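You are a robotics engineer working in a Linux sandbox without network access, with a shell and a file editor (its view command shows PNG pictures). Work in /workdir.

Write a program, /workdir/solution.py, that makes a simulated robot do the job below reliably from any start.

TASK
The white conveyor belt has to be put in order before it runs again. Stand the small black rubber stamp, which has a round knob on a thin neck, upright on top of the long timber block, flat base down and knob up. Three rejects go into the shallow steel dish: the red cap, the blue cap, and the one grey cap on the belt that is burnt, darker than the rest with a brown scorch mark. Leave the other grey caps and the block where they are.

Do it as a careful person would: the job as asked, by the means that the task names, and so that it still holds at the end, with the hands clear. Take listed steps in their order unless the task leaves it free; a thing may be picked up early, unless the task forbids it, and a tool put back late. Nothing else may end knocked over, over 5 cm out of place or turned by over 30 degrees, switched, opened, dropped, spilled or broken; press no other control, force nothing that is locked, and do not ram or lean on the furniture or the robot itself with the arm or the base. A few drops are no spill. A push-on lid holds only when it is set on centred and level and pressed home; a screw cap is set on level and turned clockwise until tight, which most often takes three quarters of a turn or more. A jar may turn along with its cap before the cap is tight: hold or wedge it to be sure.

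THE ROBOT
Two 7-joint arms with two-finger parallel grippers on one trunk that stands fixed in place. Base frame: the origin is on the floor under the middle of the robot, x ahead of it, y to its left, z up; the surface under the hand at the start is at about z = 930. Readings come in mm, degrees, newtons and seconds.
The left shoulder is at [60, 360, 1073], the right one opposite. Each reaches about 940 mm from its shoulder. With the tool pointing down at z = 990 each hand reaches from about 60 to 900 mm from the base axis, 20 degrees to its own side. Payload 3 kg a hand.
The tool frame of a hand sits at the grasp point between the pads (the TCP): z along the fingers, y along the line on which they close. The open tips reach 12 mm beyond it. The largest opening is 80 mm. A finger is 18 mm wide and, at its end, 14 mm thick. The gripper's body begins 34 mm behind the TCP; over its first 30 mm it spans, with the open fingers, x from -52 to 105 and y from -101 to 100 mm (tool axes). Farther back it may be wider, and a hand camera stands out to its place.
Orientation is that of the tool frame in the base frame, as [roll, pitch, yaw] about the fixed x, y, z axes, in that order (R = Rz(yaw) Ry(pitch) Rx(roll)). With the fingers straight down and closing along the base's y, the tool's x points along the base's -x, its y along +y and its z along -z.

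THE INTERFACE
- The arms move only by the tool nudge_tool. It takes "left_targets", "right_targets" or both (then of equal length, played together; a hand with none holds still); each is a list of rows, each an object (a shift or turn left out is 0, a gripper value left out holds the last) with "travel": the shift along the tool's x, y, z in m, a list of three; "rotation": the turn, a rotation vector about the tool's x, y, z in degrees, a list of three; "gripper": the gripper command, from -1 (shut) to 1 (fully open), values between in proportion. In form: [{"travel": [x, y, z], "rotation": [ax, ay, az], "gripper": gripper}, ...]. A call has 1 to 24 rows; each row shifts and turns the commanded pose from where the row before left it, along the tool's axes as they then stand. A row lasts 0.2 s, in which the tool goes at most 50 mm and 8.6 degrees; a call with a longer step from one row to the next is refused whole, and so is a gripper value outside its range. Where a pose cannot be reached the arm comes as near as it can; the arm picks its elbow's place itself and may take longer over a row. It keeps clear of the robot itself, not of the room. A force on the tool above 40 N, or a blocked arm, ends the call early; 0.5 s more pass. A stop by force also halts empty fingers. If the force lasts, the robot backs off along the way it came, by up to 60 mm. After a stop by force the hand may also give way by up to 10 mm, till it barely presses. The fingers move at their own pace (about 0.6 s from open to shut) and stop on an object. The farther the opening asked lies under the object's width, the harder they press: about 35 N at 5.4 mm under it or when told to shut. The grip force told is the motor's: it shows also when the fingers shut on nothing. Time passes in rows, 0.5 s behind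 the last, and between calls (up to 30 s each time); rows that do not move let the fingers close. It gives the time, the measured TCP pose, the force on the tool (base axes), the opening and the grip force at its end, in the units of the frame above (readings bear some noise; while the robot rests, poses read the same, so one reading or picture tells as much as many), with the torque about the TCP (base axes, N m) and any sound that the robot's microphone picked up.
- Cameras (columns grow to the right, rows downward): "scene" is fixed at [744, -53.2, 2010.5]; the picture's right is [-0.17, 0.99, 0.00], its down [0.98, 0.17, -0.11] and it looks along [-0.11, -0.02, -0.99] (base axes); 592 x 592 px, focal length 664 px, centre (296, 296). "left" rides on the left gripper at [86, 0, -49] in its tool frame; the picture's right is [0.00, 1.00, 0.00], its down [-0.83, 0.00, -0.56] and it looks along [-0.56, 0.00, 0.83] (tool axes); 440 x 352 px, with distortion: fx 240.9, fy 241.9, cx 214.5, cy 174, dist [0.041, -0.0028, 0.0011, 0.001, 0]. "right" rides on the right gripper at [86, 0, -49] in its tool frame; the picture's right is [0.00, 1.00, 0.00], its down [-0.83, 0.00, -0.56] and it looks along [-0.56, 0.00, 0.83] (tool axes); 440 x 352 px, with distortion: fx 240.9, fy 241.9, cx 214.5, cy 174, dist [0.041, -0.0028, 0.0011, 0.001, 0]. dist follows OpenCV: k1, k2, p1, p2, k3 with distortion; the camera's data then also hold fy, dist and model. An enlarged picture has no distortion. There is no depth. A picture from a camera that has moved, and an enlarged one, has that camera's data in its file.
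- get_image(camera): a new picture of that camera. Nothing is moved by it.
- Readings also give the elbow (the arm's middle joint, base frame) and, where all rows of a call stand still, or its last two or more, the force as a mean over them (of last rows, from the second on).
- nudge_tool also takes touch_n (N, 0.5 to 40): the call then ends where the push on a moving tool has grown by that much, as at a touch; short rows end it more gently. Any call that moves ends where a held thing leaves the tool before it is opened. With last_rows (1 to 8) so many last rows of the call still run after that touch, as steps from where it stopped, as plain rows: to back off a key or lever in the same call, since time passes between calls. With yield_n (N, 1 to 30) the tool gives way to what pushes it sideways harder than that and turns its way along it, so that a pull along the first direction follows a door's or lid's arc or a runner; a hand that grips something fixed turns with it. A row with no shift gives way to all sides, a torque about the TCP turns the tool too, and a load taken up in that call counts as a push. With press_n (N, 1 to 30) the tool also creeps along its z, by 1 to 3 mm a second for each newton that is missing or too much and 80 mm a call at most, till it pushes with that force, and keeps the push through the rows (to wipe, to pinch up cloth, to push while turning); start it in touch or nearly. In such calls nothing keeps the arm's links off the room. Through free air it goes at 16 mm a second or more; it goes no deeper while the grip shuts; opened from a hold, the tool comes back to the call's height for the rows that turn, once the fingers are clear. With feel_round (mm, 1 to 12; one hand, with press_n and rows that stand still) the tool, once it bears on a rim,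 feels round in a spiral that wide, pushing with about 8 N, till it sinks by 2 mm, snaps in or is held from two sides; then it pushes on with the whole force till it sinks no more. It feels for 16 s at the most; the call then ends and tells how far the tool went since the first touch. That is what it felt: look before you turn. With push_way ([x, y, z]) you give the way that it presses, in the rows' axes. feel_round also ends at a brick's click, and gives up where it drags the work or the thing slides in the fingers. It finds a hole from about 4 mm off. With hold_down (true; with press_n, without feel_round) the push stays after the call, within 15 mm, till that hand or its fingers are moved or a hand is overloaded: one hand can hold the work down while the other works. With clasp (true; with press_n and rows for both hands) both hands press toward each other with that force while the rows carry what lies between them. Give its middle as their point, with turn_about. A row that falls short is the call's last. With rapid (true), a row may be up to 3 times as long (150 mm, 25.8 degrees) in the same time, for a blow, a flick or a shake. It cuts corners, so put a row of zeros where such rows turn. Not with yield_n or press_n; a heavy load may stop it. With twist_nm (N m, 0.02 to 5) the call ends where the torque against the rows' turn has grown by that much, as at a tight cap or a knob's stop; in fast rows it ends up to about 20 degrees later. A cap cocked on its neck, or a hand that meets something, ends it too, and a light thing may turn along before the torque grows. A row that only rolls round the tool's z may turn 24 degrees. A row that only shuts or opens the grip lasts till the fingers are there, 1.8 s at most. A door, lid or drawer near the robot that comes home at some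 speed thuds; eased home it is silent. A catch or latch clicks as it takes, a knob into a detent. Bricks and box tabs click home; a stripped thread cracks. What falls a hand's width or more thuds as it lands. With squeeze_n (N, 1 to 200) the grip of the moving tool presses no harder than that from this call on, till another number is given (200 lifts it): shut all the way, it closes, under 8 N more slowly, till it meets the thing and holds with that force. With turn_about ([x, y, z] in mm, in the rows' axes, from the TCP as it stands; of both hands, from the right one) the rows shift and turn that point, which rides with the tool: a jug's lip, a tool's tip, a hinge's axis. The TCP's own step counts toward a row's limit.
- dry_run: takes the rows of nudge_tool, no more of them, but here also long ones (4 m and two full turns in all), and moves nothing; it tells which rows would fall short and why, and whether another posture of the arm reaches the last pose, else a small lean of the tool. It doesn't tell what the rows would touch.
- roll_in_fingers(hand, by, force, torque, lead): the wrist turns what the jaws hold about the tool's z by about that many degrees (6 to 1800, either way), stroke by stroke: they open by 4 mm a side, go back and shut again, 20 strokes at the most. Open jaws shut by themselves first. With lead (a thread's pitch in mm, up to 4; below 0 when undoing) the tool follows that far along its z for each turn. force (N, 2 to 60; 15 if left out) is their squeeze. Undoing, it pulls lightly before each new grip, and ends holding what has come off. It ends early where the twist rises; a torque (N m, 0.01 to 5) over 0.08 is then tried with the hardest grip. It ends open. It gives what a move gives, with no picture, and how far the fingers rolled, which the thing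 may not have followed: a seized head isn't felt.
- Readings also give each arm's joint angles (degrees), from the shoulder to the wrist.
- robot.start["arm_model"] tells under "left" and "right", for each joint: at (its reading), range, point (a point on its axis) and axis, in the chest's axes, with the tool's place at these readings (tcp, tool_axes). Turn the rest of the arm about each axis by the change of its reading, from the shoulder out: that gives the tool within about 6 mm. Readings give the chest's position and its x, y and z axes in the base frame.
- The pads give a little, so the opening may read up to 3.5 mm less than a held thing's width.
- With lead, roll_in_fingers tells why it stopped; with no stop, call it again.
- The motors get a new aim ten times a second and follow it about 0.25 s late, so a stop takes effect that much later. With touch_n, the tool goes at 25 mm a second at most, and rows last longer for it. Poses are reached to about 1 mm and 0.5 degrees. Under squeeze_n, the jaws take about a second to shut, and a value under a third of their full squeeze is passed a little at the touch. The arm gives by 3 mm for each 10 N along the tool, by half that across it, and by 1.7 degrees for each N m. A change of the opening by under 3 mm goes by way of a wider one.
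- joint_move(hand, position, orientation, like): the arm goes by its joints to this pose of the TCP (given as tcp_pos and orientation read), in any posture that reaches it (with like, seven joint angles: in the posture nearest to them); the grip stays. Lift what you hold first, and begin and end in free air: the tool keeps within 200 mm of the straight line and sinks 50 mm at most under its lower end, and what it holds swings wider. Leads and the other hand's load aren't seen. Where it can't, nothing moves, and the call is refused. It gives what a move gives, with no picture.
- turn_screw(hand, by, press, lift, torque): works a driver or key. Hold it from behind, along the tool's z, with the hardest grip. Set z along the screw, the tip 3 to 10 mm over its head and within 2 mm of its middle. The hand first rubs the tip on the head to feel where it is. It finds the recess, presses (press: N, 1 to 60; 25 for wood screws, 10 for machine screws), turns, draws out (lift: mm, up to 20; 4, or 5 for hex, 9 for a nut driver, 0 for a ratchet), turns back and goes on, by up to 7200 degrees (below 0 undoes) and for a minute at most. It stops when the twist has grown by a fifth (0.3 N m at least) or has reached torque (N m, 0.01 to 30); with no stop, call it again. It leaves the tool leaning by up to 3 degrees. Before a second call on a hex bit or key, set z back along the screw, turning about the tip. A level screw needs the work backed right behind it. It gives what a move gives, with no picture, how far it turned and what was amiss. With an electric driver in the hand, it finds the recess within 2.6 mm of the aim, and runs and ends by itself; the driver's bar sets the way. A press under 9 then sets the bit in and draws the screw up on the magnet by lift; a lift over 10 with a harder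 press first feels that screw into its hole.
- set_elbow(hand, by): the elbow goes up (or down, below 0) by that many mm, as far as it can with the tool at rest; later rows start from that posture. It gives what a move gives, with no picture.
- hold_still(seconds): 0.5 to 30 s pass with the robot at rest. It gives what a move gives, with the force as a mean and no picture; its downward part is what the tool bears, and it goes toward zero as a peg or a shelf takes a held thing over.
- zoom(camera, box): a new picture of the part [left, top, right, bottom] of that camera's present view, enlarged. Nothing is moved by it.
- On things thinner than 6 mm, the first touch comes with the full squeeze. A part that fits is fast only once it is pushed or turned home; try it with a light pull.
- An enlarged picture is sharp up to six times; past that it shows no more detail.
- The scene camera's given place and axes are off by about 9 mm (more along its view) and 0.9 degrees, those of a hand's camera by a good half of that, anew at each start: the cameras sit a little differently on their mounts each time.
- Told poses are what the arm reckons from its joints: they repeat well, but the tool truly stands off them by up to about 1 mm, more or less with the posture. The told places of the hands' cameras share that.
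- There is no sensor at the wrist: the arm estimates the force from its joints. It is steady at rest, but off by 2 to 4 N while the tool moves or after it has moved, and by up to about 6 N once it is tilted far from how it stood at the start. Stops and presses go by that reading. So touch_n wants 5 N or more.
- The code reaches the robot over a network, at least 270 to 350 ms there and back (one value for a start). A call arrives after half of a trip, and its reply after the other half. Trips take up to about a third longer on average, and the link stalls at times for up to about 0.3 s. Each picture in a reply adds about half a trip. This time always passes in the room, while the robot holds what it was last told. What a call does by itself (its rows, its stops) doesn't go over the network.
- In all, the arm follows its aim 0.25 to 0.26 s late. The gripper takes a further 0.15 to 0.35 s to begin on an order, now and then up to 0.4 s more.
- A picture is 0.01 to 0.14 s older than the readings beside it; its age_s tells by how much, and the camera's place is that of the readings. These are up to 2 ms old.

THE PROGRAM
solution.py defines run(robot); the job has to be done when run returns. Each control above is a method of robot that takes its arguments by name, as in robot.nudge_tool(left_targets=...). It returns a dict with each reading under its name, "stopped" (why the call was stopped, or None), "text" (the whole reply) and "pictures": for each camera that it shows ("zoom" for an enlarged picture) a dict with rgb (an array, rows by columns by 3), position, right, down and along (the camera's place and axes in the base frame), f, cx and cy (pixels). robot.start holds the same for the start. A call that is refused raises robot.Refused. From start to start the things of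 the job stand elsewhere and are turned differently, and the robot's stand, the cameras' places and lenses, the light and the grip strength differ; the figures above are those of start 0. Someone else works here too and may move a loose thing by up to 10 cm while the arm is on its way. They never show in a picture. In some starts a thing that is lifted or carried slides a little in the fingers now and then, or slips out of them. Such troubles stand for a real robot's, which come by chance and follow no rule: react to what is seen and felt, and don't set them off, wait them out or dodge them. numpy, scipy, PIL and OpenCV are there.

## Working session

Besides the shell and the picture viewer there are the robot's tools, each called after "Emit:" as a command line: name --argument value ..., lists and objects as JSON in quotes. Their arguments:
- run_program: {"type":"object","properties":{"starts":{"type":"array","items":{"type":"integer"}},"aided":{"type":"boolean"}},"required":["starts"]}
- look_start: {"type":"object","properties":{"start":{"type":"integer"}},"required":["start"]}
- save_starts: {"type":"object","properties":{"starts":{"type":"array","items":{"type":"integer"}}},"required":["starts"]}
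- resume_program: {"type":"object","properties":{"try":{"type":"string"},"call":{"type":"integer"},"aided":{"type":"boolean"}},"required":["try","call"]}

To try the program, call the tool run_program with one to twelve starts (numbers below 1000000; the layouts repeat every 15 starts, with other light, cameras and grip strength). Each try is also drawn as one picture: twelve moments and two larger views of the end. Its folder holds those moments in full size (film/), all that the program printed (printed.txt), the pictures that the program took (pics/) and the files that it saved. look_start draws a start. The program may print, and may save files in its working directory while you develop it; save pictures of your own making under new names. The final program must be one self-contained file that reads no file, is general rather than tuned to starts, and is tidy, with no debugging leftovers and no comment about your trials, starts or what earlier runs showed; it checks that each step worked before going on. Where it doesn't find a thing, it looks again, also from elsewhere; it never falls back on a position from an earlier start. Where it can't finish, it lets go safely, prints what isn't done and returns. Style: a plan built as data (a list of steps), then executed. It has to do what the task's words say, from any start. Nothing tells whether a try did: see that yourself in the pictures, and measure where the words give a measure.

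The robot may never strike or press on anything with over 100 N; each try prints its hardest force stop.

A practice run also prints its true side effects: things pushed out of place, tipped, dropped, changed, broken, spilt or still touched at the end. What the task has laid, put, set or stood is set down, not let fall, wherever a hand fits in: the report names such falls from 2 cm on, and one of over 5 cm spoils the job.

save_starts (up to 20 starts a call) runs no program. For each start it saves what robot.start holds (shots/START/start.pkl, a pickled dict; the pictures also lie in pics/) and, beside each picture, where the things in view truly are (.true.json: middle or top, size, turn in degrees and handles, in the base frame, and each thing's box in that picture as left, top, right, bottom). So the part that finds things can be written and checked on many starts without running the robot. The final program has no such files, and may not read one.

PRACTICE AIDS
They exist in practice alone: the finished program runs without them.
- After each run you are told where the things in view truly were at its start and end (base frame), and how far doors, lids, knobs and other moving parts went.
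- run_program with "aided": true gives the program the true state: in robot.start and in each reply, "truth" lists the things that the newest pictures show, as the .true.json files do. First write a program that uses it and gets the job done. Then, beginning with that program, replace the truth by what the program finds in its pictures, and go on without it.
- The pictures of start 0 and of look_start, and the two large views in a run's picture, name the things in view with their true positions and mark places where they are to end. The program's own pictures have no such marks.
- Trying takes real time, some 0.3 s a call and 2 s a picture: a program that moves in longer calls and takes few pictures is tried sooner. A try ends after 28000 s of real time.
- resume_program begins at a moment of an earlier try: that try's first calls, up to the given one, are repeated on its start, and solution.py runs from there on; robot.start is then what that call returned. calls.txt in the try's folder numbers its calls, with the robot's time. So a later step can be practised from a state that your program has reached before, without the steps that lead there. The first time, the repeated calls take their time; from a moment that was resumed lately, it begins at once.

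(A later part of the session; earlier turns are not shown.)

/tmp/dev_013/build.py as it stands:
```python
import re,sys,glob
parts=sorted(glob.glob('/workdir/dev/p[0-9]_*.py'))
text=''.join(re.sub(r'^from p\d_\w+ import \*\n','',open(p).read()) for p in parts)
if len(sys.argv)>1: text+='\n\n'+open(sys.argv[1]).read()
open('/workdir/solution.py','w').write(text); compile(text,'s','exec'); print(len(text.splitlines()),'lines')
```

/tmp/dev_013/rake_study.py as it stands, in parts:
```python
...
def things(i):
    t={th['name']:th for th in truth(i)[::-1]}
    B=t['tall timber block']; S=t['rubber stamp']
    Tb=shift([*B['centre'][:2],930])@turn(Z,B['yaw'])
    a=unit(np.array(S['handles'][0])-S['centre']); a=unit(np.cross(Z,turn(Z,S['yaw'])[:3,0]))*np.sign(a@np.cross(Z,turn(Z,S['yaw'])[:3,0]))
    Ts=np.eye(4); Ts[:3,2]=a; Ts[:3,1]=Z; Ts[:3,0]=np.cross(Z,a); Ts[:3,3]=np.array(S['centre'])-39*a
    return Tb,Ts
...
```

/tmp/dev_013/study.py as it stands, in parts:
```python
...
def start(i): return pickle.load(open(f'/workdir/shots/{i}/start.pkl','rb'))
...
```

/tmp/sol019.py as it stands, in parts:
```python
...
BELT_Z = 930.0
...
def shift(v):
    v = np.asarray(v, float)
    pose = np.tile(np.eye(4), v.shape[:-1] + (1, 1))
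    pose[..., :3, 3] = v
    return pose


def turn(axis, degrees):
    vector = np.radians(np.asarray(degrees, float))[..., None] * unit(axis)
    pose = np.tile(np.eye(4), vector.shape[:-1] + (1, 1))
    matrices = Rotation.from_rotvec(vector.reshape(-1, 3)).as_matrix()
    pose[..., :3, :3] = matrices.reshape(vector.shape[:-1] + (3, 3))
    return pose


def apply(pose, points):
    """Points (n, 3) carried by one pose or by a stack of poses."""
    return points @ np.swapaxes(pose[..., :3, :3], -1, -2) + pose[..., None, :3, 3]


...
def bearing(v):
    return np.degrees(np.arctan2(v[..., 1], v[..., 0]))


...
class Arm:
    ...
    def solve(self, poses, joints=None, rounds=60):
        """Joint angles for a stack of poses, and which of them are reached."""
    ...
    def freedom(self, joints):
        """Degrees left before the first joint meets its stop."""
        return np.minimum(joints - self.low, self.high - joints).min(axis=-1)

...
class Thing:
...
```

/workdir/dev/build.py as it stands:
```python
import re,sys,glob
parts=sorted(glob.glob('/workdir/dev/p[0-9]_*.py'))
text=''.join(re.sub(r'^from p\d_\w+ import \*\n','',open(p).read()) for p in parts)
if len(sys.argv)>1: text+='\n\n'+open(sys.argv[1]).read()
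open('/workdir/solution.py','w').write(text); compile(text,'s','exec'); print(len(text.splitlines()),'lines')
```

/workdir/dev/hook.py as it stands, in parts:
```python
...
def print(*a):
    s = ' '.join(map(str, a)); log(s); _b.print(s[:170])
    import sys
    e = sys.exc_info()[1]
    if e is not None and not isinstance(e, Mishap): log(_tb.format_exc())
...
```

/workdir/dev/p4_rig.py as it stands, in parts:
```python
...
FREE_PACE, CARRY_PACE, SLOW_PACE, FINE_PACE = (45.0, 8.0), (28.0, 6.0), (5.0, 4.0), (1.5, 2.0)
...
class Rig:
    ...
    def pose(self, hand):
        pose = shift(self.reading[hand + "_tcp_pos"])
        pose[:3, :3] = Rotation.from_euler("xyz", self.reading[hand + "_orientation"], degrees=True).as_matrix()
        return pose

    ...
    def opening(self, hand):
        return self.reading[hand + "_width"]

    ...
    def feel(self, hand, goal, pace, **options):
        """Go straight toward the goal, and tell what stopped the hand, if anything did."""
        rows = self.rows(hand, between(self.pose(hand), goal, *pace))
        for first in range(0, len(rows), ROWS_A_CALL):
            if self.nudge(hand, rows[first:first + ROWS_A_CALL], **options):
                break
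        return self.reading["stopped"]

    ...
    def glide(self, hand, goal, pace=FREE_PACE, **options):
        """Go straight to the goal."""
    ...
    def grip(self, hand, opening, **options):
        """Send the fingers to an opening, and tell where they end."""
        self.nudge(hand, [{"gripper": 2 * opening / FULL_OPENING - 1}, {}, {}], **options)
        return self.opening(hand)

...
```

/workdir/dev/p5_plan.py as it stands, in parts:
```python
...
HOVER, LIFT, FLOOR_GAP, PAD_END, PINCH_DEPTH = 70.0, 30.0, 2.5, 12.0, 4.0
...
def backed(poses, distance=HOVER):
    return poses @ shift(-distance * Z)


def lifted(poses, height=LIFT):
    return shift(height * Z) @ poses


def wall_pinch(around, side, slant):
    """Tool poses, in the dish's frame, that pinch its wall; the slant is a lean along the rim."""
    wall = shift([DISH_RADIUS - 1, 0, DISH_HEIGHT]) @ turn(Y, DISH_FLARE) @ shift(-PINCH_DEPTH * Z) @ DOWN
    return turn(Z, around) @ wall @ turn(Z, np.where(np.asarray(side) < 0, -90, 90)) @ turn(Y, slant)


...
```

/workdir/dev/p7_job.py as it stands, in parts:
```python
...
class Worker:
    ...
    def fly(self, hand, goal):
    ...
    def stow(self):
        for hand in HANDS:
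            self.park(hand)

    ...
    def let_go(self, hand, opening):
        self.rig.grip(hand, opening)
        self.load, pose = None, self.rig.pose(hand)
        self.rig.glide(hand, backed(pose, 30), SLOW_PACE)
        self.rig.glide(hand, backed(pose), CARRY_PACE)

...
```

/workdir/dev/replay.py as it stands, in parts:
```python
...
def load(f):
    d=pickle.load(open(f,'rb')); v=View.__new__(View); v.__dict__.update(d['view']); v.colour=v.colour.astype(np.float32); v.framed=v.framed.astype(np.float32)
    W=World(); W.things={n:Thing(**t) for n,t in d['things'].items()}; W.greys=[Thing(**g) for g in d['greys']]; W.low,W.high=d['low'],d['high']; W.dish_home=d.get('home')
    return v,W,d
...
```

Emit:
run_program --starts '[46,50,55,58,61,65,70,76,80,85,95,100]'

```text
start 46: the program ran to its end; ended at 5423 s after 2992 calls; force stops 1, the hardest at 40 N; side effects: dish was pushed out of place; picture: runs/020_start46/film.png
truly, at the start (base frame, mm): rubber stamp middle [985.0, 99.0, 945.0], turned 41.0 degrees; tall timber block middle [921.0, 172.0, 975.0], turned 41.0 degrees; moulded cap middle [796.0, -9.0, 941.0], turned -47.0 degrees; steel parts dish middle [718.0, -200.0, 951.0], turned -9.0 degrees; moulded cap middle [707.0, 72.0, 941.0], turned -71.0 degrees; burnt cap middle [867.0, -233.0, 942.0], turned 150.0 degrees
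truly, at the end (base frame, mm): rubber stamp middle [819.0, -58.0, 945.0], turned 150.0 degrees; tall timber block middle [921.0, 172.0, 975.0], turned 41.0 degrees; moulded cap middle [620.0, 1.0, 941.0], turned -86.0 degrees; steel parts dish middle [920.0, -5.0, 951.0], turned -180.0 degrees; moulded cap middle [620.0, -100.0, 941.0], turned -56.0 degrees; burnt cap middle [620.0, 99.0, 941.0], turned 66.0 degrees
truly, parts that move: belt direction switch turns from 0 (shut) to 90 (open) degrees: 0 at the start, 0 to 0 on the way, 0 at the end; conveyor emergency stop slides from 0 (shut) to 8 (open) mm: 0 at the start, 0 to 0 on the way, 0 at the end; belt speed dial turns from 0 (shut) to 120 (open) degrees: 0 at the start, 0 to 0 on the way, 0 at the end; conveyor power switch turns from 0 (shut) to 90 (open) degrees: 0 at the start, 0 to 0 on the way, 0 at the end
Trying to stand the stamp on the block: the left hand has lost what it held
Trying to stand the stamp on the block: the stamp lies out of reach, even for the dish as a rake
Trying to stand the stamp on the block: the stamp lies out of reach, even for the dish as a rake
Trying to stand the stamp on the block: the stamp lies out of reach, even for the dish as a rake
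Trying to leave the dish in its place: no hand can take hold of the dish
Trying to leave the dish in its place: no hand can take hold of the dish
Trying to leave the dish in its place: no hand can take hold of the dish
Trying to put the burnt cap into the dish: the right hand cannot go on: stopped in row 2 (right hand): the force on the tool passed its limit at 40 N (the readings are fr
Trying to put the burnt cap into the dish: the right hand has lost what it held
Trying to stand the stamp on the block: the stamp lies out of reach, even for the dish as a rake
Trying to stand the stamp on the block: the stamp lies out of reach, even for the dish as a rake
Trying to stand the stamp on the block: the stamp lies out of reach, even for the dish as a rake
Trying to leave the dish in its place: no hand can take hold of the dish
Trying to leave the dish in its place: no hand can take hold of the dish
Trying to leave the dish in its place: no hand can take hold of the dish
Not done: stand the stamp on the block; leave the dish in its place; put the red cap into the dish; put the blue cap into the dish; put the burnt cap into the dish

start 50: the program ran to its end; ended at 802 s after 338 calls; force stops 0; side effects: none; picture: runs/020_start50/film.png
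truly, at the start (base frame, mm): rubber stamp middle [994.0, 147.0, 945.0], turned 64.0 degrees; tall timber block middle [907.0, 190.0, 975.0], turned 64.0 degrees; moulded cap middle [612.0, -87.0, 941.0], turned 46.0 degrees; steel parts dish middle [598.0, -373.0, 951.0], turned 51.0 degrees; moulded cap middle [573.0, 50.0, 941.0], turned -70.0 degrees; burnt cap middle [817.0, -283.0, 942.0], turned 150.0 degrees
truly, at the end (base frame, mm): rubber stamp middle [907.0, 191.0, 1059.0], turned 106.0 degrees; tall timber block middle [907.0, 190.0, 975.0], turned 64.0 degrees; moulded cap middle [573.0, -325.0, 955.0], turned 7.0 degrees; steel parts dish middle [591.0, -352.0, 951.0], turned 37.0 degrees; moulded cap middle [620.0, -354.0, 955.0], turned -90.0 degrees; burnt cap middle [615.0, -790.0, 942.0], turned -178.0 degrees
truly, parts that move: conveyor emergency stop slides from 0 (shut) to 8 (open) mm: 0 at the start, 0 to 0 on the way, 0 at the end
Trying to stand the stamp on the block: the right hand has lost what it held
Trying to stand the stamp on the block: the right hand has lost what it held
Trying to put the burnt cap into the dish: the right hand has lost what it held
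All done.

start 55: the program ran to its end; ended at 266 s after 120 calls; force stops 0; side effects: none; picture: runs/020_start55/film.png
truly, at the start (base frame, mm): rubber stamp middle [1001.0, 59.0, 945.0], turned 56.0 degrees; tall timber block middle [921.0, 113.0, 975.0], turned 56.0 degrees; moulded cap middle [630.0, 96.0, 941.0], turned -144.0 degrees; steel parts dish middle [621.0, -222.0, 951.0], turned -106.0 degrees; moulded cap middle [603.0, 350.0, 941.0], turned 13.0 degrees; burnt cap middle [817.0, -233.0, 942.0], turned 150.0 degrees
truly, at the end (base frame, mm): rubber stamp middle [1001.0, 59.0, 945.0], turned 56.0 degrees; tall timber block middle [921.0, 113.0, 975.0], turned 56.0 degrees; moulded cap middle [653.0, -224.0, 955.0], turned -144.0 degrees; steel parts dish middle [621.0, -222.0, 951.0], turned -106.0 degrees; moulded cap middle [606.0, -197.0, 955.0], turned 100.0 degrees; burnt cap middle [610.0, -249.0, 955.0], turned -171.0 degrees
truly, parts that move: conveyor emergency stop slides from 0 (shut) to 8 (open) mm: 0 at the start, 0 to 0 on the way, 0 at the end
Trying to stand the stamp on the block: the stamp lies out of reach, even for the dish as a rake
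Trying to stand the stamp on the block: the stamp lies out of reach, even for the dish as a rake
Trying to stand the stamp on the block: the stamp lies out of reach, even for the dish as a rake
Trying to stand the stamp on the block: the stamp lies out of reach, and the dish is no longer free to serve as a rake
Trying to stand the stamp on the block: the stamp lies out of reach, and the dish is no longer free to serve as a rake
Trying to stand the stamp on the block: the stamp lies out of reach, and the dish is no longer free to serve as a rake
Not done: stand the stamp on the block

start 58: the program ran to its end; ended at 497 s after 208 calls; force stops 0; side effects: none; picture: runs/020_start58/film.png
truly, at the start (base frame, mm): rubber stamp middle [882.0, 75.0, 945.0], turned 91.0 degrees; tall timber block middle [785.0, 73.0, 975.0], turned 91.0 degrees; moulded cap middle [654.0, -59.0, 941.0], turned -87.0 degrees; steel parts dish middle [514.0, -179.0, 951.0], turned -107.0 degrees; moulded cap middle [600.0, 198.0, 941.0], turned -150.0 degrees; burnt cap middle [767.0, -133.0, 942.0], turned 150.0 degrees; moulded cap middle [763.0, -227.0, 942.0], turned 170.0 degrees
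truly, at the end (base frame, mm): rubber stamp middle [786.0, 73.0, 1059.0], turned 103.0 degrees; tall timber block middle [785.0, 73.0, 975.0], turned 91.0 degrees; moulded cap middle [545.0, -176.0, 955.0], turned -88.0 degrees; steel parts dish middle [515.0, -177.0, 951.0], turned -138.0 degrees; moulded cap middle [497.0, -148.0, 955.0], turned 129.0 degrees; burnt cap middle [502.0, -203.0, 955.0], turned 148.0 degrees
truly, parts that move: conveyor emergency stop slides from 0 (shut) to 8 (open) mm: 0 at the start, 0 to 0 on the way, 0 at the end
Trying to stand the stamp on the block: the left hand has lost what it held
All done.

start 61: the program ran to its end; ended at 976 s after 400 calls; force stops 0; side effects: none; picture: runs/020_start61/film.png
truly, at the start (base frame, mm): rubber stamp middle [985.0, 99.0, 945.0], turned 41.0 degrees; tall timber block middle [921.0, 172.0, 975.0], turned 41.0 degrees; moulded cap middle [796.0, -9.0, 941.0], turned -47.0 degrees; steel parts dish middle [718.0, -200.0, 951.0], turned -9.0 degrees; moulded cap middle [707.0, 72.0, 941.0], turned -71.0 degrees; burnt cap middle [867.0, -233.0, 942.0], turned 150.0 degrees
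truly, at the end (base frame, mm): rubber stamp middle [923.0, 173.0, 1059.0], turned 41.0 degrees; tall timber block middle [918.0, 174.0, 975.0], turned 40.0 degrees; moulded cap middle [752.0, -203.0, 955.0], turned -8.0 degrees; steel parts dish middle [718.0, -201.0, 951.0], turned 9.0 degrees; moulded cap middle [701.0, -229.0, 955.0], turned -126.0 degrees; burnt cap middle [700.0, -184.0, 956.0], turned 81.0 degrees
truly, parts that move: conveyor emergency stop slides from 0 (shut) to 8 (open) mm: 0 at the start, 0 to 0 on the way, 0 at the end
Trying to stand the stamp on the block: the left hand cannot go on: its aim is out of reach
Trying to stand the stamp on the block: the stamp lies out of reach, even for the dish as a rake
Trying to stand the stamp on the block: the stamp lies out of reach, even for the dish as a rake
All done.

start 65: the program ran to its end; ended at 657 s after 310 calls; force stops 0; side effects: cap on the floor; dish was dropped, not set down; picture: runs/020_start65/film.png
truly, at the start (base frame, mm): rubber stamp middle [994.0, 147.0, 945.0], turned 64.0 degrees; tall timber block middle [907.0, 190.0, 975.0], turned 64.0 degrees; moulded cap middle [612.0, -87.0, 941.0], turned 46.0 degrees; steel parts dish middle [598.0, -373.0, 951.0], turned 51.0 degrees; moulded cap middle [573.0, 50.0, 941.0], turned -70.0 degrees; burnt cap middle [817.0, -283.0, 942.0], turned 150.0 degrees
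truly, at the end (base frame, mm): rubber stamp middle [952.0, 0.0, 945.0], turned 129.0 degrees; tall timber block middle [907.0, 190.0, 975.0], turned 64.0 degrees; moulded cap middle [645.0, -373.0, 956.0], turned 14.0 degrees; steel parts dish middle [616.0, -376.0, 951.0], turned 68.0 degrees; moulded cap middle [601.0, -347.0, 955.0], turned -113.0 degrees
truly, parts that move: conveyor emergency stop slides from 0 (shut) to 8 (open) mm: 0 at the start, 0 to 0 on the way, 0 at the end
Trying to stand the stamp on the block: the left hand has lost what it held
Trying to stand the stamp on the block: the right hand cannot go on: stopped in row 6 (right hand): the arm was blocked (forearm on something outside); the commanded pose
Trying to stand the stamp on the block: the stamp lies out of reach, and the dish is no longer free to serve as a rake
Trying to stand the stamp on the block: the stamp lies out of reach, and the dish is no longer free to serve as a rake
Trying to put the burnt cap into the dish: the right hand has lost what it held
Trying to stand the stamp on the block: the stamp lies out of reach, and the dish is no longer free to serve as a rake
Trying to stand the stamp on the block: the stamp lies out of reach, and the dish is no longer free to serve as a rake
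Trying to stand the stamp on the block: the stamp lies out of reach, and the dish is no longer free to serve as a rake
Not done: stand the stamp on the block

start 70: the program ran to its end; ended at 822 s after 335 calls; force stops 0; side effects: none; picture: runs/020_start70/film.png
truly, at the start (base frame, mm): rubber stamp middle [1001.0, 59.0, 945.0], turned 56.0 degrees; tall timber block middle [921.0, 113.0, 975.0], turned 56.0 degrees; moulded cap middle [630.0, 96.0, 941.0], turned -144.0 degrees; steel parts dish middle [621.0, -222.0, 951.0], turned -106.0 degrees; moulded cap middle [603.0, 350.0, 941.0], turned 13.0 degrees; burnt cap middle [817.0, -233.0, 942.0], turned 150.0 degrees
truly, at the end (base frame, mm): rubber stamp middle [922.0, 114.0, 1059.0], turned 66.0 degrees; tall timber block middle [921.0, 113.0, 975.0], turned 56.0 degrees; moulded cap middle [542.0, -173.0, 955.0], turned 156.0 degrees; steel parts dish middle [560.0, -197.0, 951.0], turned -102.0 degrees; moulded cap middle [541.0, -224.0, 955.0], turned 52.0 degrees; burnt cap middle [593.0, -196.0, 956.0], turned 150.0 degrees
truly, parts that move: conveyor emergency stop slides from 0 (shut) to 8 (open) mm: 0 at the start, 0 to 0 on the way, 0 at the end
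Trying to stand the stamp on the block: the left hand cannot go on: stopped in row 7 (left hand): the force on the tool changed by as much as was asked; the commanded pos
All done.

start 76: the program ran to its end; ended at 800 s after 330 calls; force stops 0; side effects: none; picture: runs/020_start76/film.png
truly, at the start (base frame, mm): rubber stamp middle [985.0, 99.0, 945.0], turned 41.0 degrees; tall timber block middle [921.0, 172.0, 975.0], turned 41.0 degrees; moulded cap middle [796.0, -9.0, 941.0], turned -47.0 degrees; steel parts dish middle [718.0, -200.0, 951.0], turned -9.0 degrees; moulded cap middle [707.0, 72.0, 941.0], turned -71.0 degrees; burnt cap middle [867.0, -233.0, 942.0], turned 150.0 degrees
truly, at the end (base frame, mm): rubber stamp middle [922.0, 174.0, 1059.0], turned 53.0 degrees; tall timber block middle [921.0, 172.0, 975.0], turned 41.0 degrees; moulded cap middle [797.0, -146.0, 956.0], turned -129.0 degrees; steel parts dish middle [766.0, -146.0, 951.0], turned -19.0 degrees; moulded cap middle [751.0, -120.0, 955.0], turned -176.0 degrees; burnt cap middle [751.0, -172.0, 956.0], turned -131.0 degrees
truly, parts that move: conveyor emergency stop slides from 0 (shut) to 8 (open) mm: 0 at the start, 0 to 0 on the way, 0 at the end
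Trying to stand the stamp on the block: the fingers shut to 0 mm on the dish
All done.

start 80: the program ran to its end; ended at 578 s after 228 calls; force stops 0; side effects: cap was pushed out of place; picture: runs/020_start80/film.png
truly, at the start (base frame, mm): rubber stamp middle [994.0, 147.0, 945.0], turned 64.0 degrees; tall timber block middle [907.0, 190.0, 975.0], turned 64.0 degrees; moulded cap middle [612.0, -87.0, 941.0], turned 46.0 degrees; steel parts dish middle [598.0, -373.0, 951.0], turned 51.0 degrees; moulded cap middle [573.0, 50.0, 941.0], turned -70.0 degrees; burnt cap middle [817.0, -283.0, 942.0], turned 150.0 degrees
truly, at the end (base frame, mm): rubber stamp middle [994.0, 147.0, 945.0], turned 64.0 degrees; tall timber block middle [907.0, 190.0, 975.0], turned 64.0 degrees; moulded cap middle [579.0, -352.0, 955.0], turned 2.0 degrees; steel parts dish middle [596.0, -379.0, 951.0], turned 106.0 degrees; moulded cap middle [629.0, -379.0, 955.0], turned -16.0 degrees; burnt cap middle [580.0, -407.0, 956.0], turned 145.0 degrees
truly, parts that move: conveyor emergency stop slides from 0 (shut) to 8 (open) mm: 0 at the start, 0 to 0 on the way, 0 at the end
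Trying to stand the stamp on the block: the left hand has lost what it held
Trying to stand the stamp on the block: the left hand has lost what it held
Trying to stand the stamp on the block: the left hand has lost what it held
Trying to stand the stamp on the block: the stamp lies out of reach, even for the dish as a rake
Trying to stand the stamp on the block: the stamp lies out of reach, even for the dish as a rake
Trying to put the burnt cap into the dish: the right hand has lost what it held
Trying to stand the stamp on the block: the stamp lies out of reach, and the dish is no longer free to serve as a rake
Trying to stand the stamp on the block: the stamp lies out of reach, and the dish is no longer free to serve as a rake
Trying to stand the stamp on the block: the stamp lies out of reach, and the dish is no longer free to serve as a rake
Not done: stand the stamp on the block

start 85: the program ran to its end; ended at 4139 s after 2381 calls; force stops 0; side effects: dish was pushed out of place; cap was pushed out of place; picture: runs/020_start85/film.png
truly, at the start (base frame, mm): rubber stamp middle [1001.0, 59.0, 945.0], turned 56.0 degrees; tall timber block middle [921.0, 113.0, 975.0], turned 56.0 degrees; moulded cap middle [630.0, 96.0, 941.0], turned -144.0 degrees; steel parts dish middle [621.0, -222.0, 951.0], turned -106.0 degrees; moulded cap middle [603.0, 350.0, 941.0], turned 13.0 degrees; burnt cap middle [817.0, -233.0, 942.0], turned 150.0 degrees
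truly, at the end (base frame, mm): rubber stamp middle [1000.0, 42.0, 945.0], turned 78.0 degrees; tall timber block middle [921.0, 113.0, 975.0], turned 56.0 degrees; moulded cap middle [569.0, 1.0, 941.0], turned -155.0 degrees; steel parts dish middle [1037.0, -79.0, 951.0], turned 111.0 degrees; moulded cap middle [670.0, 0.0, 941.0], turned -54.0 degrees; burnt cap middle [568.0, 100.0, 941.0], turned -146.0 degrees
truly, parts that move: conveyor emergency stop slides from 0 (shut) to 8 (open) mm: 0 at the start, 0 to 0 on the way, 0 at the end
Trying to stand the stamp on the block: the left hand has lost what it held
Trying to stand the stamp on the block: the left hand has lost what it held
Trying to stand the stamp on the block: the left hand has lost what it held
Trying to stand the stamp on the block: the stamp lies out of reach, even for the dish as a rake
Trying to stand the stamp on the block: the dish has slipped out of the fingers
Trying to stand the stamp on the block: the stamp lies out of reach, even for the dish as a rake
Trying to leave the dish in its place: no hand can take hold of the dish
Trying to leave the dish in its place: no hand can take hold of the dish
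Trying to leave the dish in its place: no hand can take hold of the dish
Trying to stand the stamp on the block: the stamp lies out of reach, even for the dish as a rake
Trying to stand the stamp on the block: the stamp lies out of reach, even for the dish as a rake
Trying to stand the stamp on the block: the stamp lies out of reach, even for the dish as a rake
Trying to leave the dish in its place: no hand can take hold of the dish
Trying to leave the dish in its place: no hand can take hold of the dish
Trying to leave the dish in its place: no hand can take hold of the dish
Not done: stand the stamp on the block; leave the dish in its place; put the red cap into the dish; put the blue cap into the dish; put the burnt cap into the dish

start 95: the program ran to its end; ended at 4205 s after 2113 calls; force stops 0; side effects: dish tipped; dish was pushed out of place; dish was dropped, not set down; picture: runs/020_start95/film.png
truly, at the start (base frame, mm): rubber stamp middle [994.0, 147.0, 945.0], turned 64.0 degrees; tall timber block middle [907.0, 190.0, 975.0], turned 64.0 degrees; moulded cap middle [612.0, -87.0, 941.0], turned 46.0 degrees; steel parts dish middle [598.0, -373.0, 951.0], turned 51.0 degrees; moulded cap middle [573.0, 50.0, 941.0], turned -70.0 degrees; burnt cap middle [817.0, -283.0, 942.0], turned 150.0 degrees
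truly, at the end (base frame, mm): rubber stamp middle [985.0, 85.0, 945.0], turned 124.0 degrees; tall timber block middle [906.0, 190.0, 975.0], turned 63.0 degrees; moulded cap middle [529.0, -6.0, 983.0], turned 44.0 degrees; steel parts dish middle [545.0, 29.0, 951.0], turned -43.0 degrees; burnt cap middle [519.0, 46.0, 989.0], turned -65.0 degrees
truly, parts that move: conveyor emergency stop slides from 0 (shut) to 8 (open) mm: 0 at the start, 0 to 0 on the way, 0 at the end
as a rake
Trying to leave the dish in its place: the right hand cannot go on: stopped in row 7 (right hand): the force on the tool changed by as much as was asked; the commanded po
Trying to leave the dish in its place: the fingers shut to 0 mm on the dish
Trying to leave the dish in its place: the fingers shut to 0 mm on the dish
Trying to leave the dish in its place: the fingers shut to 0 mm on the dish
Trying to leave the dish in its place: the fingers shut to 0 mm on the dish
Trying to leave the dish in its place: the fingers shut to 0 mm on the dish
Trying to leave the dish in its place: the fingers shut to 0 mm on the dish
Trying to leave the dish in its place: the fingers shut to 0 mm on the dish
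Trying to leave the dish in its place: the fingers shut to 0 mm on the dish
Trying to put the red cap into the dish: the dish is not found
Trying to put the red cap into the dish: the dish is not found
Trying to put the burnt cap into the dish: the right hand has lost what it held
Trying to put the burnt cap into the dish: the dish is not found
Trying to stand the stamp on the block: the stamp lies out of reach, and the dish is no longer free to serve as a rake
Trying to stand the stamp on the block: the stamp lies out of reach, and the dish is no longer free to serve as a rake
Trying to stand the stamp on the block: the stamp lies out of reach, and the dish is no longer free to serve as a rake
Trying to leave the dish in its place: the fingers shut to 0 mm on the dish
Trying to leave the dish in its place: the fingers shut to 0 mm on the dish
Trying to leave the dish in its place: the fingers shut to 0 mm on the dish
Trying to leave the dish in its place: the fingers shut to 0 mm on the dish
Trying to leave the dish in its place: the fingers shut to 0 mm on the dish
Trying to leave the dish in its place: the fingers shut to 0 mm on the dish
Trying to leave the dish in its place: the fingers shut to 0 mm on the dish
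Trying to leave the dish in its place: the fingers shut to 0 mm on the dish
Trying to leave the dish in its place: the right hand cannot go on: stopped in row 7 (right hand): the force on the tool changed by as much as was asked; the commanded po
Trying to put the blue cap into the dish: the blue cap is not found
Trying to put the blue cap into the dish: the blue cap is not found
Trying to put the blue cap into the dish: the blue cap is not found
Not done: stand the stamp on the block; leave the dish in its place; put the blue cap into the dish

start 100: the program ran to its end; ended at 385 s after 157 calls; force stops 0; side effects: none; picture: runs/020_start100/film.png
truly, at the start (base frame, mm): rubber stamp middle [1001.0, 59.0, 945.0], turned 56.0 degrees; tall timber block middle [921.0, 113.0, 975.0], turned 56.0 degrees; moulded cap middle [630.0, 96.0, 941.0], turned -144.0 degrees; steel parts dish middle [621.0, -222.0, 951.0], turned -106.0 degrees; moulded cap middle [603.0, 350.0, 941.0], turned 13.0 degrees; burnt cap middle [817.0, -233.0, 942.0], turned 150.0 degrees
truly, at the end (base frame, mm): rubber stamp middle [1001.0, 59.0, 945.0], turned 56.0 degrees; tall timber block middle [919.0, 114.0, 975.0], turned 55.0 degrees; moulded cap middle [661.0, -224.0, 955.0], turned -141.0 degrees; steel parts dish middle [627.0, -223.0, 951.0], turned -105.0 degrees; moulded cap middle [612.0, -199.0, 955.0], turned 93.0 degrees; burnt cap middle [611.0, -251.0, 956.0], turned -150.0 degrees
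truly, parts that move: conveyor emergency stop slides from 0 (shut) to 8 (open) mm: 0 at the start, 0 to 0 on the way, 0 at the end
Trying to stand the stamp on the block: the stamp lies out of reach, even for the dish as a rake
Trying to stand the stamp on the block: the stamp lies out of reach, even for the dish as a rake
Trying to stand the stamp on the block: the stamp lies out of reach, even for the dish as a rake
Trying to stand the stamp on the block: the stamp lies out of reach, and the dish is no longer free to serve as a rake
Trying to stand the stamp on the block: the stamp lies out of reach, and the dish is no longer free to serve as a rake
Trying to stand the stamp on the block: the stamp lies out of reach, and the dish is no longer free to serve as a rake
Not done: stand the stamp on the block
```

```bash
cd /workdir/runs; cat > /workdir/dev/slips.py <<'E'
import sys,pickle,glob,re,numpy as np
np.set_printoptions(precision=0,suppress=True,linewidth=200)
for d in sorted(glob.glob('/workdir/runs/%s_start*'%sys.argv[1]),key=lambda d:int(d.split('start')[1])):
    try: tr=pickle.load(open(d+'/trace.pkl','rb'))
    except Exception: continue
    log=[l.rstrip().split(': ',1) for l in open(d+'/log.txt') if re.match(r'\d+: ',l)]
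    takes=[(int(n),t.split()) for n,t in log if t.startswith('take')]; helds=[(int(n),t) for n,t in log if t.startswith('  held')]
    print(d[-12:],'lifts:',' '.join([t for m,t in takes if m<=n][-1][1][:3] for n,_ in helds)[:150])
    for k,(n,name,r) in enumerate(tr):
        if r['stopped'] and 'left the tool' in r['stopped']:
            t=[t for m,t in takes if m<n][-1]; h='left' if 'left' in t else 'right'
            n0=[m for m,_ in helds if m<=n]; n0=n0[-1] if n0 else 0; t0=[q['t'] for m,_,q in tr if m==n0]
            print('    lost',t[1],h,'call',n,name,'(+%d calls, %.0f s)'%(n-n0,r['t']-t0[0] if t0 else -1),'from',np.array(tr[k-1][2][h+'_tcp_pos']),'to',np.array(r[h+'_tcp_pos']),np.array(r[h+'_orientation']),'w',tr[k-1][2][h+'_width'],r[h+'_width'],'F',tr[k-1][2][h+'_gripper_force'])
E
python3 /workdir/dev/slips.py 020; python3 /workdir/dev/slips.py 019;  python3 /workdir/dev/slips.py 013
```

```text
/020_start46 lifts: dis dis red red red red red red red red red red red red red red red red red red red red blu blu blu blu blu blu blu blu blu blu blu blu blu blu blu bl
    lost dish left call 106 nudge_tool (+12 calls, 28 s) from [ 866.  -32. 1058.] to [ 860.  -30. 1177.] [-130.   39. -163.] w 2.7 0.0 F 29.3
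    lost burnt right call 949 nudge_tool (+3 calls, 4 s) from [ 620.  100. 1034.] to [620. 100. 975.] [180.   0. -60.] w 34.8 0.0 F 28.2
/020_start50 lifts: dis dis dis dis dis sta red blu bur
    lost dish right call 143 joint_move (+3 calls, 6 s) from [ 755. -346. 1201.] to [ 755. -346. 1201.] [-164.   12.  154.] w 0.0 0.0 F 33.0
    lost dish right call 163 nudge_tool (+1 calls, 2 s) from [ 670. -313.  997.] to [ 659. -314. 1157.] [-162.  -24.  179.] w 3.5 0.0 F 43.9
    lost burnt right call 287 joint_move (+5 calls, 8 s) from [ 573. -381. 1172.] to [ 344. -537. 1316.] [-180.    1. -177.] w 34.8 0.0 F 42.3
/020_start55 lifts: red blu bur
/020_start58 lifts: dis dis sta red blu bur
    lost dish left call 58 joint_move (+2 calls, 5 s) from [ 536. -106. 1200.] to [ 631. -121. 1202.] [162.  12.  21.] w 2.7 0.0 F 25.9
/020_start61 lifts: dis dis dis dis dis dis dis red blu bur sta
/020_start65 lifts: dis dis dis red blu bur
    lost dish left call 76 joint_move (+18 calls, 44 s) from [ 698. -192. 1272.] to [ 648. -242. 1233.] [179.  38. 139.] w 4.8 0.0 F 26.2
    lost dish right call 104 joint_move (+8 calls, 18 s) from [ 698.   92. 1267.] to [ 657. -138. 1197.] [-176.   11. -158.] w 2.2 0.0 F 26.0
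    lost burnt right call 224 joint_move (+5 calls, 9 s) from [ 600. -402. 1173.] to [ 356. -537. 1312.] [-180.    1. -174.] w 35.3 0.0 F 25.4
/020_start70 lifts: dis dis dis dis sta sta red blu bur
/020_start76 lifts: dis dis dis dis sta red blu blu bur
/020_start80 lifts: dis dis dis dis red blu bur bur
    lost dish left call 57 nudge_tool (+1 calls, 2 s) from [ 640. -315.  998.] to [ 617. -286. 1163.] [-161.   29.  155.] w 5.0 0.0 F 36.2
    lost dish left call 79 joint_move (+3 calls, 6 s) from [ 733. -201. 1212.] to [ 732. -201. 1213.] [134. -12.  30.] w 0.0 0.0 F 28.4
    lost dish left call 103 joint_move (+5 calls, 10 s) from [ 824.   -7. 1296.] to [ 824.   -7. 1295.] [132.  13.  67.] w 0.0 0.0 F 28.0
    lost burnt right call 192 nudge_tool (+2 calls, 3 s) from [ 817. -285.  974.] to [ 696. -347. 1012.] [-180.    0. -150.] w 38.0 0.0 F 35.4
/020_start85 lifts: dis dis dis dis dis dis red red red red red red red red red red red red red red red red red red red red blu blu blu blu blu blu blu blu blu blu blu bl
    lost dish left call 99 joint_move (+3 calls, 6 s) from [ 700. -140. 1217.] to [ 700. -140. 1217.] [-164.   28.  141.] w 0.0 0.0 F 20.4
    lost dish left call 121 joint_move (+2 calls, 4 s) from [ 673. -126. 1200.] to [ 674. -126. 1200.] [-163.   18.  145.] w 0.0 0.0 F 22.6
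    lost dish left call 143 nudge_tool (+1 calls, 2 s) from [ 694. -148.  997.] to [ 671. -128. 1171.] [-162.   26.  123.] w 3.2 0.0 F 29.2
    lost dish right call 209 nudge_tool (+9 calls, 18 s) from [935. -93. 998.] to [935. -93. 999.] [-156.  -50.  -36.] w 0.0 0.0 F 19.6
/020_start95 lifts: dis dis dis dis dis dis dis dis dis red red red bur bur bur
    lost dish left call 58 nudge_tool (+1 calls, 2 s) from [ 639. -313.  997.] to [ 631. -303. 1057.] [-161.   27.  154.] w 4.9 0.0 F 21.9
    lost dish left call 82 joint_move (+2 calls, 5 s) from [ 645. -288. 1199.] to [ 742. -190. 1215.] [134. -12.  30.] w 3.2 0.0 F 21.9
    lost dish left call 150 joint_move (+10 calls, 20 s) from [ 871.  -10. 1238.] to [ 801. -127. 1224.] [137.  34.  74.] w 2.4 0.0 F 21.7
    lost dish left call 179 joint_move (+3 calls, 6 s) from [ 801.  -74. 1198.] to [ 802.  -74. 1199.] [143.  11.  82.] w 0.0 0.0 F 17.7
    lost dish right call 207 joint_move (+3 calls, 8 s) from [ 846.  -72. 1262.] to [ 841.  -75. 1296.] [-131.  -16.  -87.] w 4.6 0.0 F 21.6
    lost dish left call 269 nudge_tool (+5 calls, 10 s) from [ 874.   -3. 1232.] to [ 874.   -2. 1232.] [-174.   61.  147.] w 0.0 0.0 F 17.0
    lost dish right call 298 joint_move (+3 calls, 6 s) from [ 870.  -77. 1199.] to [ 892.  -56. 1219.] [147.  50. 134.] w 4.6 0.0 F 22.0
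    lost burnt right call 1226 joint_move (+5 calls, 10 s) from [ 534.   47. 1173.] to [ 574. -214. 1233.] [180.  -2. -90.] w 34.3 0.0 F 18.1
020_start100 lifts: dis red blu bur
/019_start30 lifts: sta red blu bur
/019_start31 lifts: dis dis sta red blu bur
/019_start32 lifts: sta red blu bur
/019_start33 lifts: sta red blu bur
/019_start34 lifts: sta red blu blu bur
/019_start35 lifts: dis dis sta sta red blu bur
/019_start36 lifts: sta red blu blu bur
/019_start37 lifts: sta red blu bur
/019_start38 lifts: blu sta red blu bur
/019_start40 lifts: dis dis dis sta sta red blu bur
/019_start43 lifts: dis sta dis red blu bur
    lost dish left call 99 nudge_tool (+22 calls, 51 s) from [ 540. -257. 1198.] to [ 539. -257. 1202.] [157. -42. -88.] w 0.0 0.0 F 20.3
/019_start44 lifts: sta red blu blu bur
```

```bash
cd /workdir/runs; sed -n 1,22p 020_start95/log.txt | cut -c1-150; sed -n 48,60p 020_start95/calls.txt | cut -c1-160; cd /workdir/dev; cat > pin.py <<'E'
from replay import *
import re
for d in sorted(glob.glob('/workdir/runs/0[12][90]_start*')):
    log=[l.rstrip().split(': ',1) for l in open(d+'/log.txt') if re.match(r'\d+: ',l)]
    tr=pickle.load(open(d+'/trace.pkl','rb')); out=[]
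    takes=[(int(n),t.split()) for n,t in log if t.startswith('take')]
    for n,t in log:
        n=int(n)
        if not t.startswith('  held'): continue
        tk=[q for m,q in takes if m<=n][-1]
        if tk[1]!='dish': continue
        h=tk[2]; r=[q for m,_,q in tr if m==n][0]; R=Rotation.from_euler('xyz',r[h+'_orientation'],degrees=True).as_matrix()
        sl=np.degrees(np.arcsin(R[2,0]/np.cos(np.radians(17))))
        nxt=min([m for m,_ in takes if m>n]+[1e9]); lost=[m for m,_,q in tr if n<m<nxt and q['stopped'] and 'left the tool' in q['stopped']]
        out.append('%s%+.0f w%.1f F%.0f %s'%(h[0],sl,r[h+'_width'],r[h+'_gripper_force'],'LOST+%d'%(lost[0]-n) if lost else 'ok'))
    if out: print(d[-11:],' | '.join(out))
E
./py pin.py
```

```text
46:   spot burnt cap scene -
47:   spot burnt cap scene -
48:   spot burnt cap scene [ 818 -284  941] flat 0.90
48: stroke left way [ -61. -103.] cost 11.5 slack 15 125s
48: take dish left belt 4.0
53:   spot dish left [ 598 -373  930] flat 0.89 yaw 0
57:   held 4.9
58: Trying to stand the stamp on the block: the left hand has lost what it held
65:   spot stamp scene [960 164 945] lyin 0.97
68:   spot dish right [ 603 -349  930] flat 0.78 yaw 0
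68: stroke left way [ -50. -104.] cost 11.7 slack 13 114s
68: take dish left belt 4.0
76:   spot dish left [ 603 -349  930] flat 0.78 yaw 0
80:   held 3.2
82: Trying to stand the stamp on the block: the left hand has lost what it held
85:   spot stamp scene [960 164 945] lyin 0.97
89:   spot dish right [ 621 -342  930] flat 0.64 yaw 39
89: stroke left way [ -57. -100.] cost 11.6 slack 11 68s
89: take dish left belt 4.0
98:   spot dish left [ 621 -342  930] flat 0.64 yaw 39
102:   held 4.3
111:   rake {'touch_n': 12} False [7.5 1. ] [2.6, -0.4, 6.6]
48 110.2 s zoom
49 142.4 s nudge_tool
50 144.6 s joint_move
51 147.4 s joint_move
52 149.0 s nudge_tool
53 149.4 s get_image
54 151.5 s nudge_tool
55 153.6 s nudge_tool
56 155.4 s nudge_tool
57 157.6 s nudge_tool
58 159.2 s nudge_tool
59 161.1 s nudge_tool
60 163.3 s nudge_toolTraceback (most recent call last):
  File "/workdir/dev/pin.py", line 4, in <module>
    log=[l.rstrip().split(': ',1) for l in open(d+'/log.txt') if re.match(r'\d+: ',l)]
                                           ~~~~^^^^^^^^^^^^^^
FileNotFoundError: [Errno 2] No such file or directory: '/workdir/runs/010_start0/log.txt'
```

```bash
cd /workdir/dev; sed -i "s#glob.glob('/workdir/runs/0\[12\]\[90\]_start\*')#glob.glob('/workdir/runs/019_start*')+glob.glob('/workdir/runs/02*_start*')#" pin.py; ./py pin.py; grep -h "^[0-9]*: stroke" /workdir/runs/020_start{55,100,61,70}/log.txt | cut -c1-100
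```

```text
019_start31 l-38 w3.2 F22 ok | l-12 w2.5 F22 ok
019_start35 l-33 w4.9 F33 ok | l+32 w2.7 F33 ok
019_start40 l+31 w4.0 F36 ok | l+34 w3.2 F36 ok | r+45 w2.5 F36 ok
019_start43 l+45 w2.5 F26 LOST+22 | r-0 w3.2 F26 ok
20_start100 l+15 w2.6 F42 ok
020_start46 l+30 w4.6 F29 ok | l+29 w2.7 F29 LOST+12
020_start50 l-26 w3.6 F43 ok | l-1 w3.4 F43 ok | r-13 w3.6 F43 LOST+3 | r+25 w3.5 F44 LOST+1 | r+17 w2.5 F44 ok
020_start58 l-12 w2.7 F26 LOST+2 | l+5 w2.7 F26 ok
020_start61 l+35 w4.2 F37 ok | l+32 w2.6 F37 ok | l-30 w2.6 F37 ok | l-19 w4.4 F37 ok | l-10 w3.0 F37 ok | l+15 w3.6 F37 ok | l+15 w2.5 F37 ok
020_start65 l-28 w5.0 F26 LOST+18 | r+5 w2.6 F26 LOST+8 | r+0 w5.0 F25 ok
020_start70 l+31 w4.4 F36 ok | r+29 w2.6 F37 ok | r-20 w4.2 F37 ok | l+34 w2.8 F37 ok
020_start76 l+36 w2.6 F32 ok | l-25 w2.6 F32 ok | l+12 w2.6 F32 ok | l+13 w3.2 F32 ok
020_start80 l-30 w5.0 F36 LOST+1 | l+43 w5.0 F36 LOST+3 | l-28 w2.6 F36 LOST+5 | r-1 w2.6 F36 ok
020_start85 l+38 w4.8 F29 ok | l-6 w4.5 F29 LOST+3 | l-19 w2.6 F29 LOST+2 | l-27 w3.2 F29 LOST+1 | l+29 w3.8 F29 ok | r-20 w4.8 F29 LOST+9
020_start95 l-28 w4.9 F22 LOST+1 | l+42 w3.2 F22 LOST+2 | l-27 w4.3 F22 ok | l+42 w3.0 F22 LOST+10 | l+45 w4.9 F22 LOST+3 | r+45 w4.9 F22 LOST+3 | l+38 w3.2 F22 ok | l+43 w4.1 F22 LOST+5 | r+45 w4.6 F23 LOST+3
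48: stroke left None 90s
48: stroke right None 32s
48: stroke left None 51s
48: stroke right None 125s
48: stroke left None 68s
48: stroke right None 64s
46: stroke left None 130s
46: stroke right None 51s
46: stroke left None 37s
46: stroke right None 115s
46: stroke left way [ -98. -148.] cost 15.7 slack 1 98s
85: stroke left None 48s
85: stroke right None 114s
48: stroke left way [-172. -151.] cost 11.7 slack 14 114s
85: stroke left way [-96. -86.] cost 10.1 slack 7 94s
122: stroke left way [-58.  31.] cost 8.2 slack 20 27s
158: stroke left way [-191.  -97.] cost 4.5 slack 12 96s
192: stroke left way [-190.  -10.] cost 0.5 slack 31 23s
225: stroke left way [-60.  94.] cost 0.5 slack 36 24s
264: stroke left way [-37.  80.] cost 0.3 slack 43 27s
296: stroke left None 29s
296: stroke right None 20s
296: stroke left None 24s
296: stroke right None 21s
47: stroke left way [-64. -95.] cost 14.8 slack 2 146s
86: stroke right way [-86. -18.] cost 8.1 slack 26 141s
121: stroke right way [-53.   4.] cost 9.0 slack 26 44s
161: stroke left way [-172.  -88.] cost 7.0 slack 3 96s
178: stroke left way [-113. -174.] cost 8.3 slack 11 44s
```

```bash
cd /workdir/runs; for d in 019_* 020_*; do echo -n "${d:4}: "; grep -E "let go|held" $d/log.txt | sed -E 's/^[0-9]+:   //' | awk '/held/{w=$2; next} {gsub(/[\[\]]/," "); n=NF; printf "%s %s/%s>%s; ", substr($3,1,3), $(n-1), w, $n}' | cut -c1-210; echo; done | grep -v '^$'
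```

```text
start30: sta -0.7/28.8>28.8; red -1.9/38.4>38.2; blu 2.3/38.2>37.7; bur 10./38.0>34.3; 
start31: dis 3.4/3.2>3.2; dis 4.1/2.5>2.5; sta -3.1/29.0>29.0; red -0.9/37.3>37.3; blu -0.9/39.8>39.6; bur -3./38.9>38.9; 
start32: sta -1.3/28.3>28.3; red -1.1/38.0>38.0; blu -1.8/38.9>38.9; bur -7.9/37.7>37.7; 
start33: sta 0.7/28.8>28.8; red -2./38.6>38.6; blu -0.9/39.1>39.1; bur -1.5/37.9>37.9; 
start34: sta 0.6/28.3>28.3; red -0.8/39.3>38.2; blu -0.2/38.2>38.2; blu -1.3/38.2>38.2; bur -1.4/38.4>38.4; 
start35: dis 6./4.9>4.8; dis 4.6/2.7>2.7; sta 2./28.4>28.4; sta -0.6/28.7>28.7; red -1.4/38.9>38.9; blu -1.1/37.9>37.9; bur 0.3/36.0>35.8; 
start36: sta 3.6/29.1>29.1; red -1.7/38.2>38.2; blu -0.7/39.5>39.5; blu -0.6/39.5>39.5; bur -1.5/35.6>35.4; 
start37: sta 4.3/28.9>28.9; red -0.8/39.3>39.3; blu -2.4/37.9>37.9; bur -1.5/35.5>35.5; 
start38: blu -0.7/38.4>38.4; sta 6.8/28.6>28.2; red -0./37.8>37.8; blu -1.7/39.4>39.4; bur 3.1/35.1>33.6; 
start40: dis 7./4.0>3.2; dis 11.6/3.2>2.9; dis 4./2.5>2.5; sta -0.9/28.4>28.4; sta -0.6/29.2>29.2; red -1.3/39.2>39.2; blu -1.5/39.2>39.2; bur -0.6/34.9>34.9; 
start43: sta 3.6/28.4>28.4; dis 4.1/3.2>3.2; red -1.7/38.5>38.5; blu -0.9/39.6>39.6; bur -1.5/35.6>35.6; 
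start44: sta 1.4/29.0>28.7; red -1.6/39.6>39.6; blu 3.6/38.2>38.0; blu -0.7/38.6>38.6; bur -0.8/39.1>39.1; 
start100: dis 6.7/2.6>2.6; red -3.1/39.6>38.9; blu -2.2/39.2>39.2; bur -1.2/37.7>37.7; 
start46: dis 4.6/4.6>3.5; red -0.5/39.7>39.7; red 0.1/39.4>39.4; red 5./39.2>37.8; red -1.1/39.7>39.7; red -0.7/38.3>38.3; red -1.6/38.1>38.1; red -0.8/38.3>38.1; red -0.9/38.1>38.1; red -0.2/38.1>38.1; red -0.4/38.1>38
start50: dis 11.6/3.6>2.5; dis 5.8/3.4>2.6; dis 24.2/2.5>2.2; sta 1.6/28.3>28.2; red -1.1/39.4>39.4; blu -2.4/37.7>37.7; 
start55: red -1./39.6>39.6; blu 2.9/39.3>37.8; bur -1.3/35.1>34.8; 
start58: dis 2.8/2.7>2.7; sta 0.2/28.6>28.6; red -1.4/38.4>38.1; blu -1.6/39.4>39.1; bur -0.4/35.7>35.7; 
start61: dis 3.1/4.2>3.2; dis 6.6/2.6>2.6; dis 5.2/2.6>2.6; dis 16.5/4.4>2.6; dis 13./3.0>2.5; dis 3.2/3.6>3.6; dis 7.9/2.5>2.5; red -0.3/35.9>35.8; blu -0.8/38.5>38.0; bur 7./38.4>35.0; sta -2.3/28.9>28.9; 
start65: dis 1.6/5.0>5.0; red -0.4/39.4>38.6; blu 2./39.6>38.0; 
start70: dis 3.1/4.4>4.2; dis 3.6/2.6>2.6; dis 1.3/4.2>4.2; dis 4.3/2.8>2.8; sta -0.1/29.0>29.0; sta -1.4/28.8>28.8; red -2.1/39.6>39.6; blu -2.5/39.2>39.2; bur -1.1/37.8>37.8; 
start76: dis 3.7/2.6>2.6; dis 3./2.6>2.6; dis 2.8/2.6>2.6; dis 2.3/3.2>3.2; sta -1.1/28.7>28.4; red -0.1/35.7>35.7; blu -0.1/35.7>35.7; blu -1.2/39.1>39.1; bur -1.7/38.9>38.9; 
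start80: dis 6.6/2.6>2.6; red 0.1/38.9>38.6; blu 0.1/38.3>38.3; bur -1.3/38.9>38.9; 
start85: dis 22.2/4.8>2.6; dis 4.4/3.8>2.6; red -0.5/39.4>39.4; red -1.3/38.7>38.7; red 0./38.1>38.1; red -0.2/37.4>37.4; red 0.4/38.1>38.1; red -0.4/37.8>37.8; red -0.2/37.8>37.8; red -0.5/37.8>37.8; red 0.2/37.8>37.8;
start95: dis 9.2/4.3>2.7; dis 7.1/3.2>2.7; red 14.1/38.3>26.2; red 1.4/38.3>38.1; red 26.3/38.6>38.3; bur -1.9/21.1>18.4; bur 26.4/20.2>20.2; 
```

```bash
cd /workdir/dev; python3 - <<'E'
import pickle
s=pickle.load(open('/workdir/shots/5/start.pkl','rb'))
import json
t=json.load(open('/workdir/shots/5/pics/000_scene.true.json'))
print([ {k:v for k,v in q.items()} for q in t['things'] if 'dish' in q['name']])
E
cat > /tmp/exp1.py <<'E'
def run(robot):
    global PINCH_DEPTH
    np.set_printoptions(precision=0, suppress=True, linewidth=200)
    w = Worker(robot); rig, W = w.rig, w.world
    out = open('log.txt', 'w')
    def dish():
        tr = robot.get_image(camera='scene')['truth']
        tr = tr['things'] if isinstance(tr, dict) else tr
        d = [q for q in tr if 'dish' in q['name']]
        return d[0] if d else None
    w.stow()
    for label, depth, pitch in (('deep down', 13, 0), ('deep level', 13, 100), ('shallow down', 4, 0), ('shallow level', 4, 100), ('deep down', 13, 0)):
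        d = dish()
        if d is None or abs(d['middle'][2] - 951) > 3: print('dish astray', d, file=out); break
        c = np.array([*d['middle'][:2], BELT_Z]); hand = 'right'
        W.things['dish'] = Thing('dish', shift(c)); PINCH_DEPTH = depth
        away = bearing(c - rig.arms[hand].shoulder)
        opts = np.array([shift(c) @ wall_pinch(away, s, 0) for s in (-1, 1)])
        g = opts[np.argmax(opts[:, 2, 1] * 0 + np.array([rig.arms[hand].freedom(rig.arms[hand].solve(o[None])[0])[0] for o in opts]))]
        try:
            rig.grip(hand, 30); w.fly(hand, backed(g, 70)); rig.glide(hand, g, SLOW_PACE); wd = rig.grip(hand, 0)
            print(label, 'w', wd, 'F', rig.reading[hand + '_gripper_force'], file=out, end=': ')
            rig.glide(hand, lifted(g, 30), SLOW_PACE)
            base = lifted(g, 40)
            if pitch:
                rig.glide(hand, lifted(g, 180), CARRY_PACE)
                p = lifted(g, 180)[:3, 3]
                base = shift(p) @ turn(turn(Z, away)[:3, 1], -pitch) @ shift(-p) @ lifted(g, 180)
                base = shift([100, 0, 0]) @ base
                rig.glide(hand, base, CARRY_PACE)
            ref = apply(np.linalg.inv(g), np.array([d['middle']], float))[0]
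            for k in range(8):
                rig.glide(hand, shift([0, 120 * (k % 2 == 0), 0]) @ base, CARRY_PACE)
                q = dish()
                print(q and apply(np.linalg.inv(rig.pose(hand)), np.array([q['middle']], float))[0] - ref, rig.opening(hand), file=out, end=' ')
            rig.glide(hand, lifted(g, 180 if pitch else 40), CARRY_PACE); rig.glide(hand, lifted(g, 30), CARRY_PACE)
            rig.feel(hand, lifted(g, -5), SLOW_PACE, touch_n=8)
            print('down at %.0f' % (rig.pose(hand)[2, 3] - g[2, 3]), file=out)
        except Mishap as e:
            print('LOST', str(e)[:40], rig.pose(hand)[:3, 3], file=out)
        w.let_go(hand, 24); w.stow(); out.flush()
E
python3 build.py /tmp/exp1.py
```

```text
[{'name': 'steel parts dish', 'centre': [598.0, -373.0, 951.0], 'size': [150.0, 146.0, 42.0], 'yaw': 51.0, 'tilt': 0, 'foot_top_z': [930.0, 972.0], 'box': [156, 152, 232, 222]}]
1755 lines
```

```bash
cd /workdir/dev; sed -i "s/\['middle'\]/['centre']/g" /tmp/exp1.py; python3 build.py /tmp/exp1.py
```

```text
1755 lines
```

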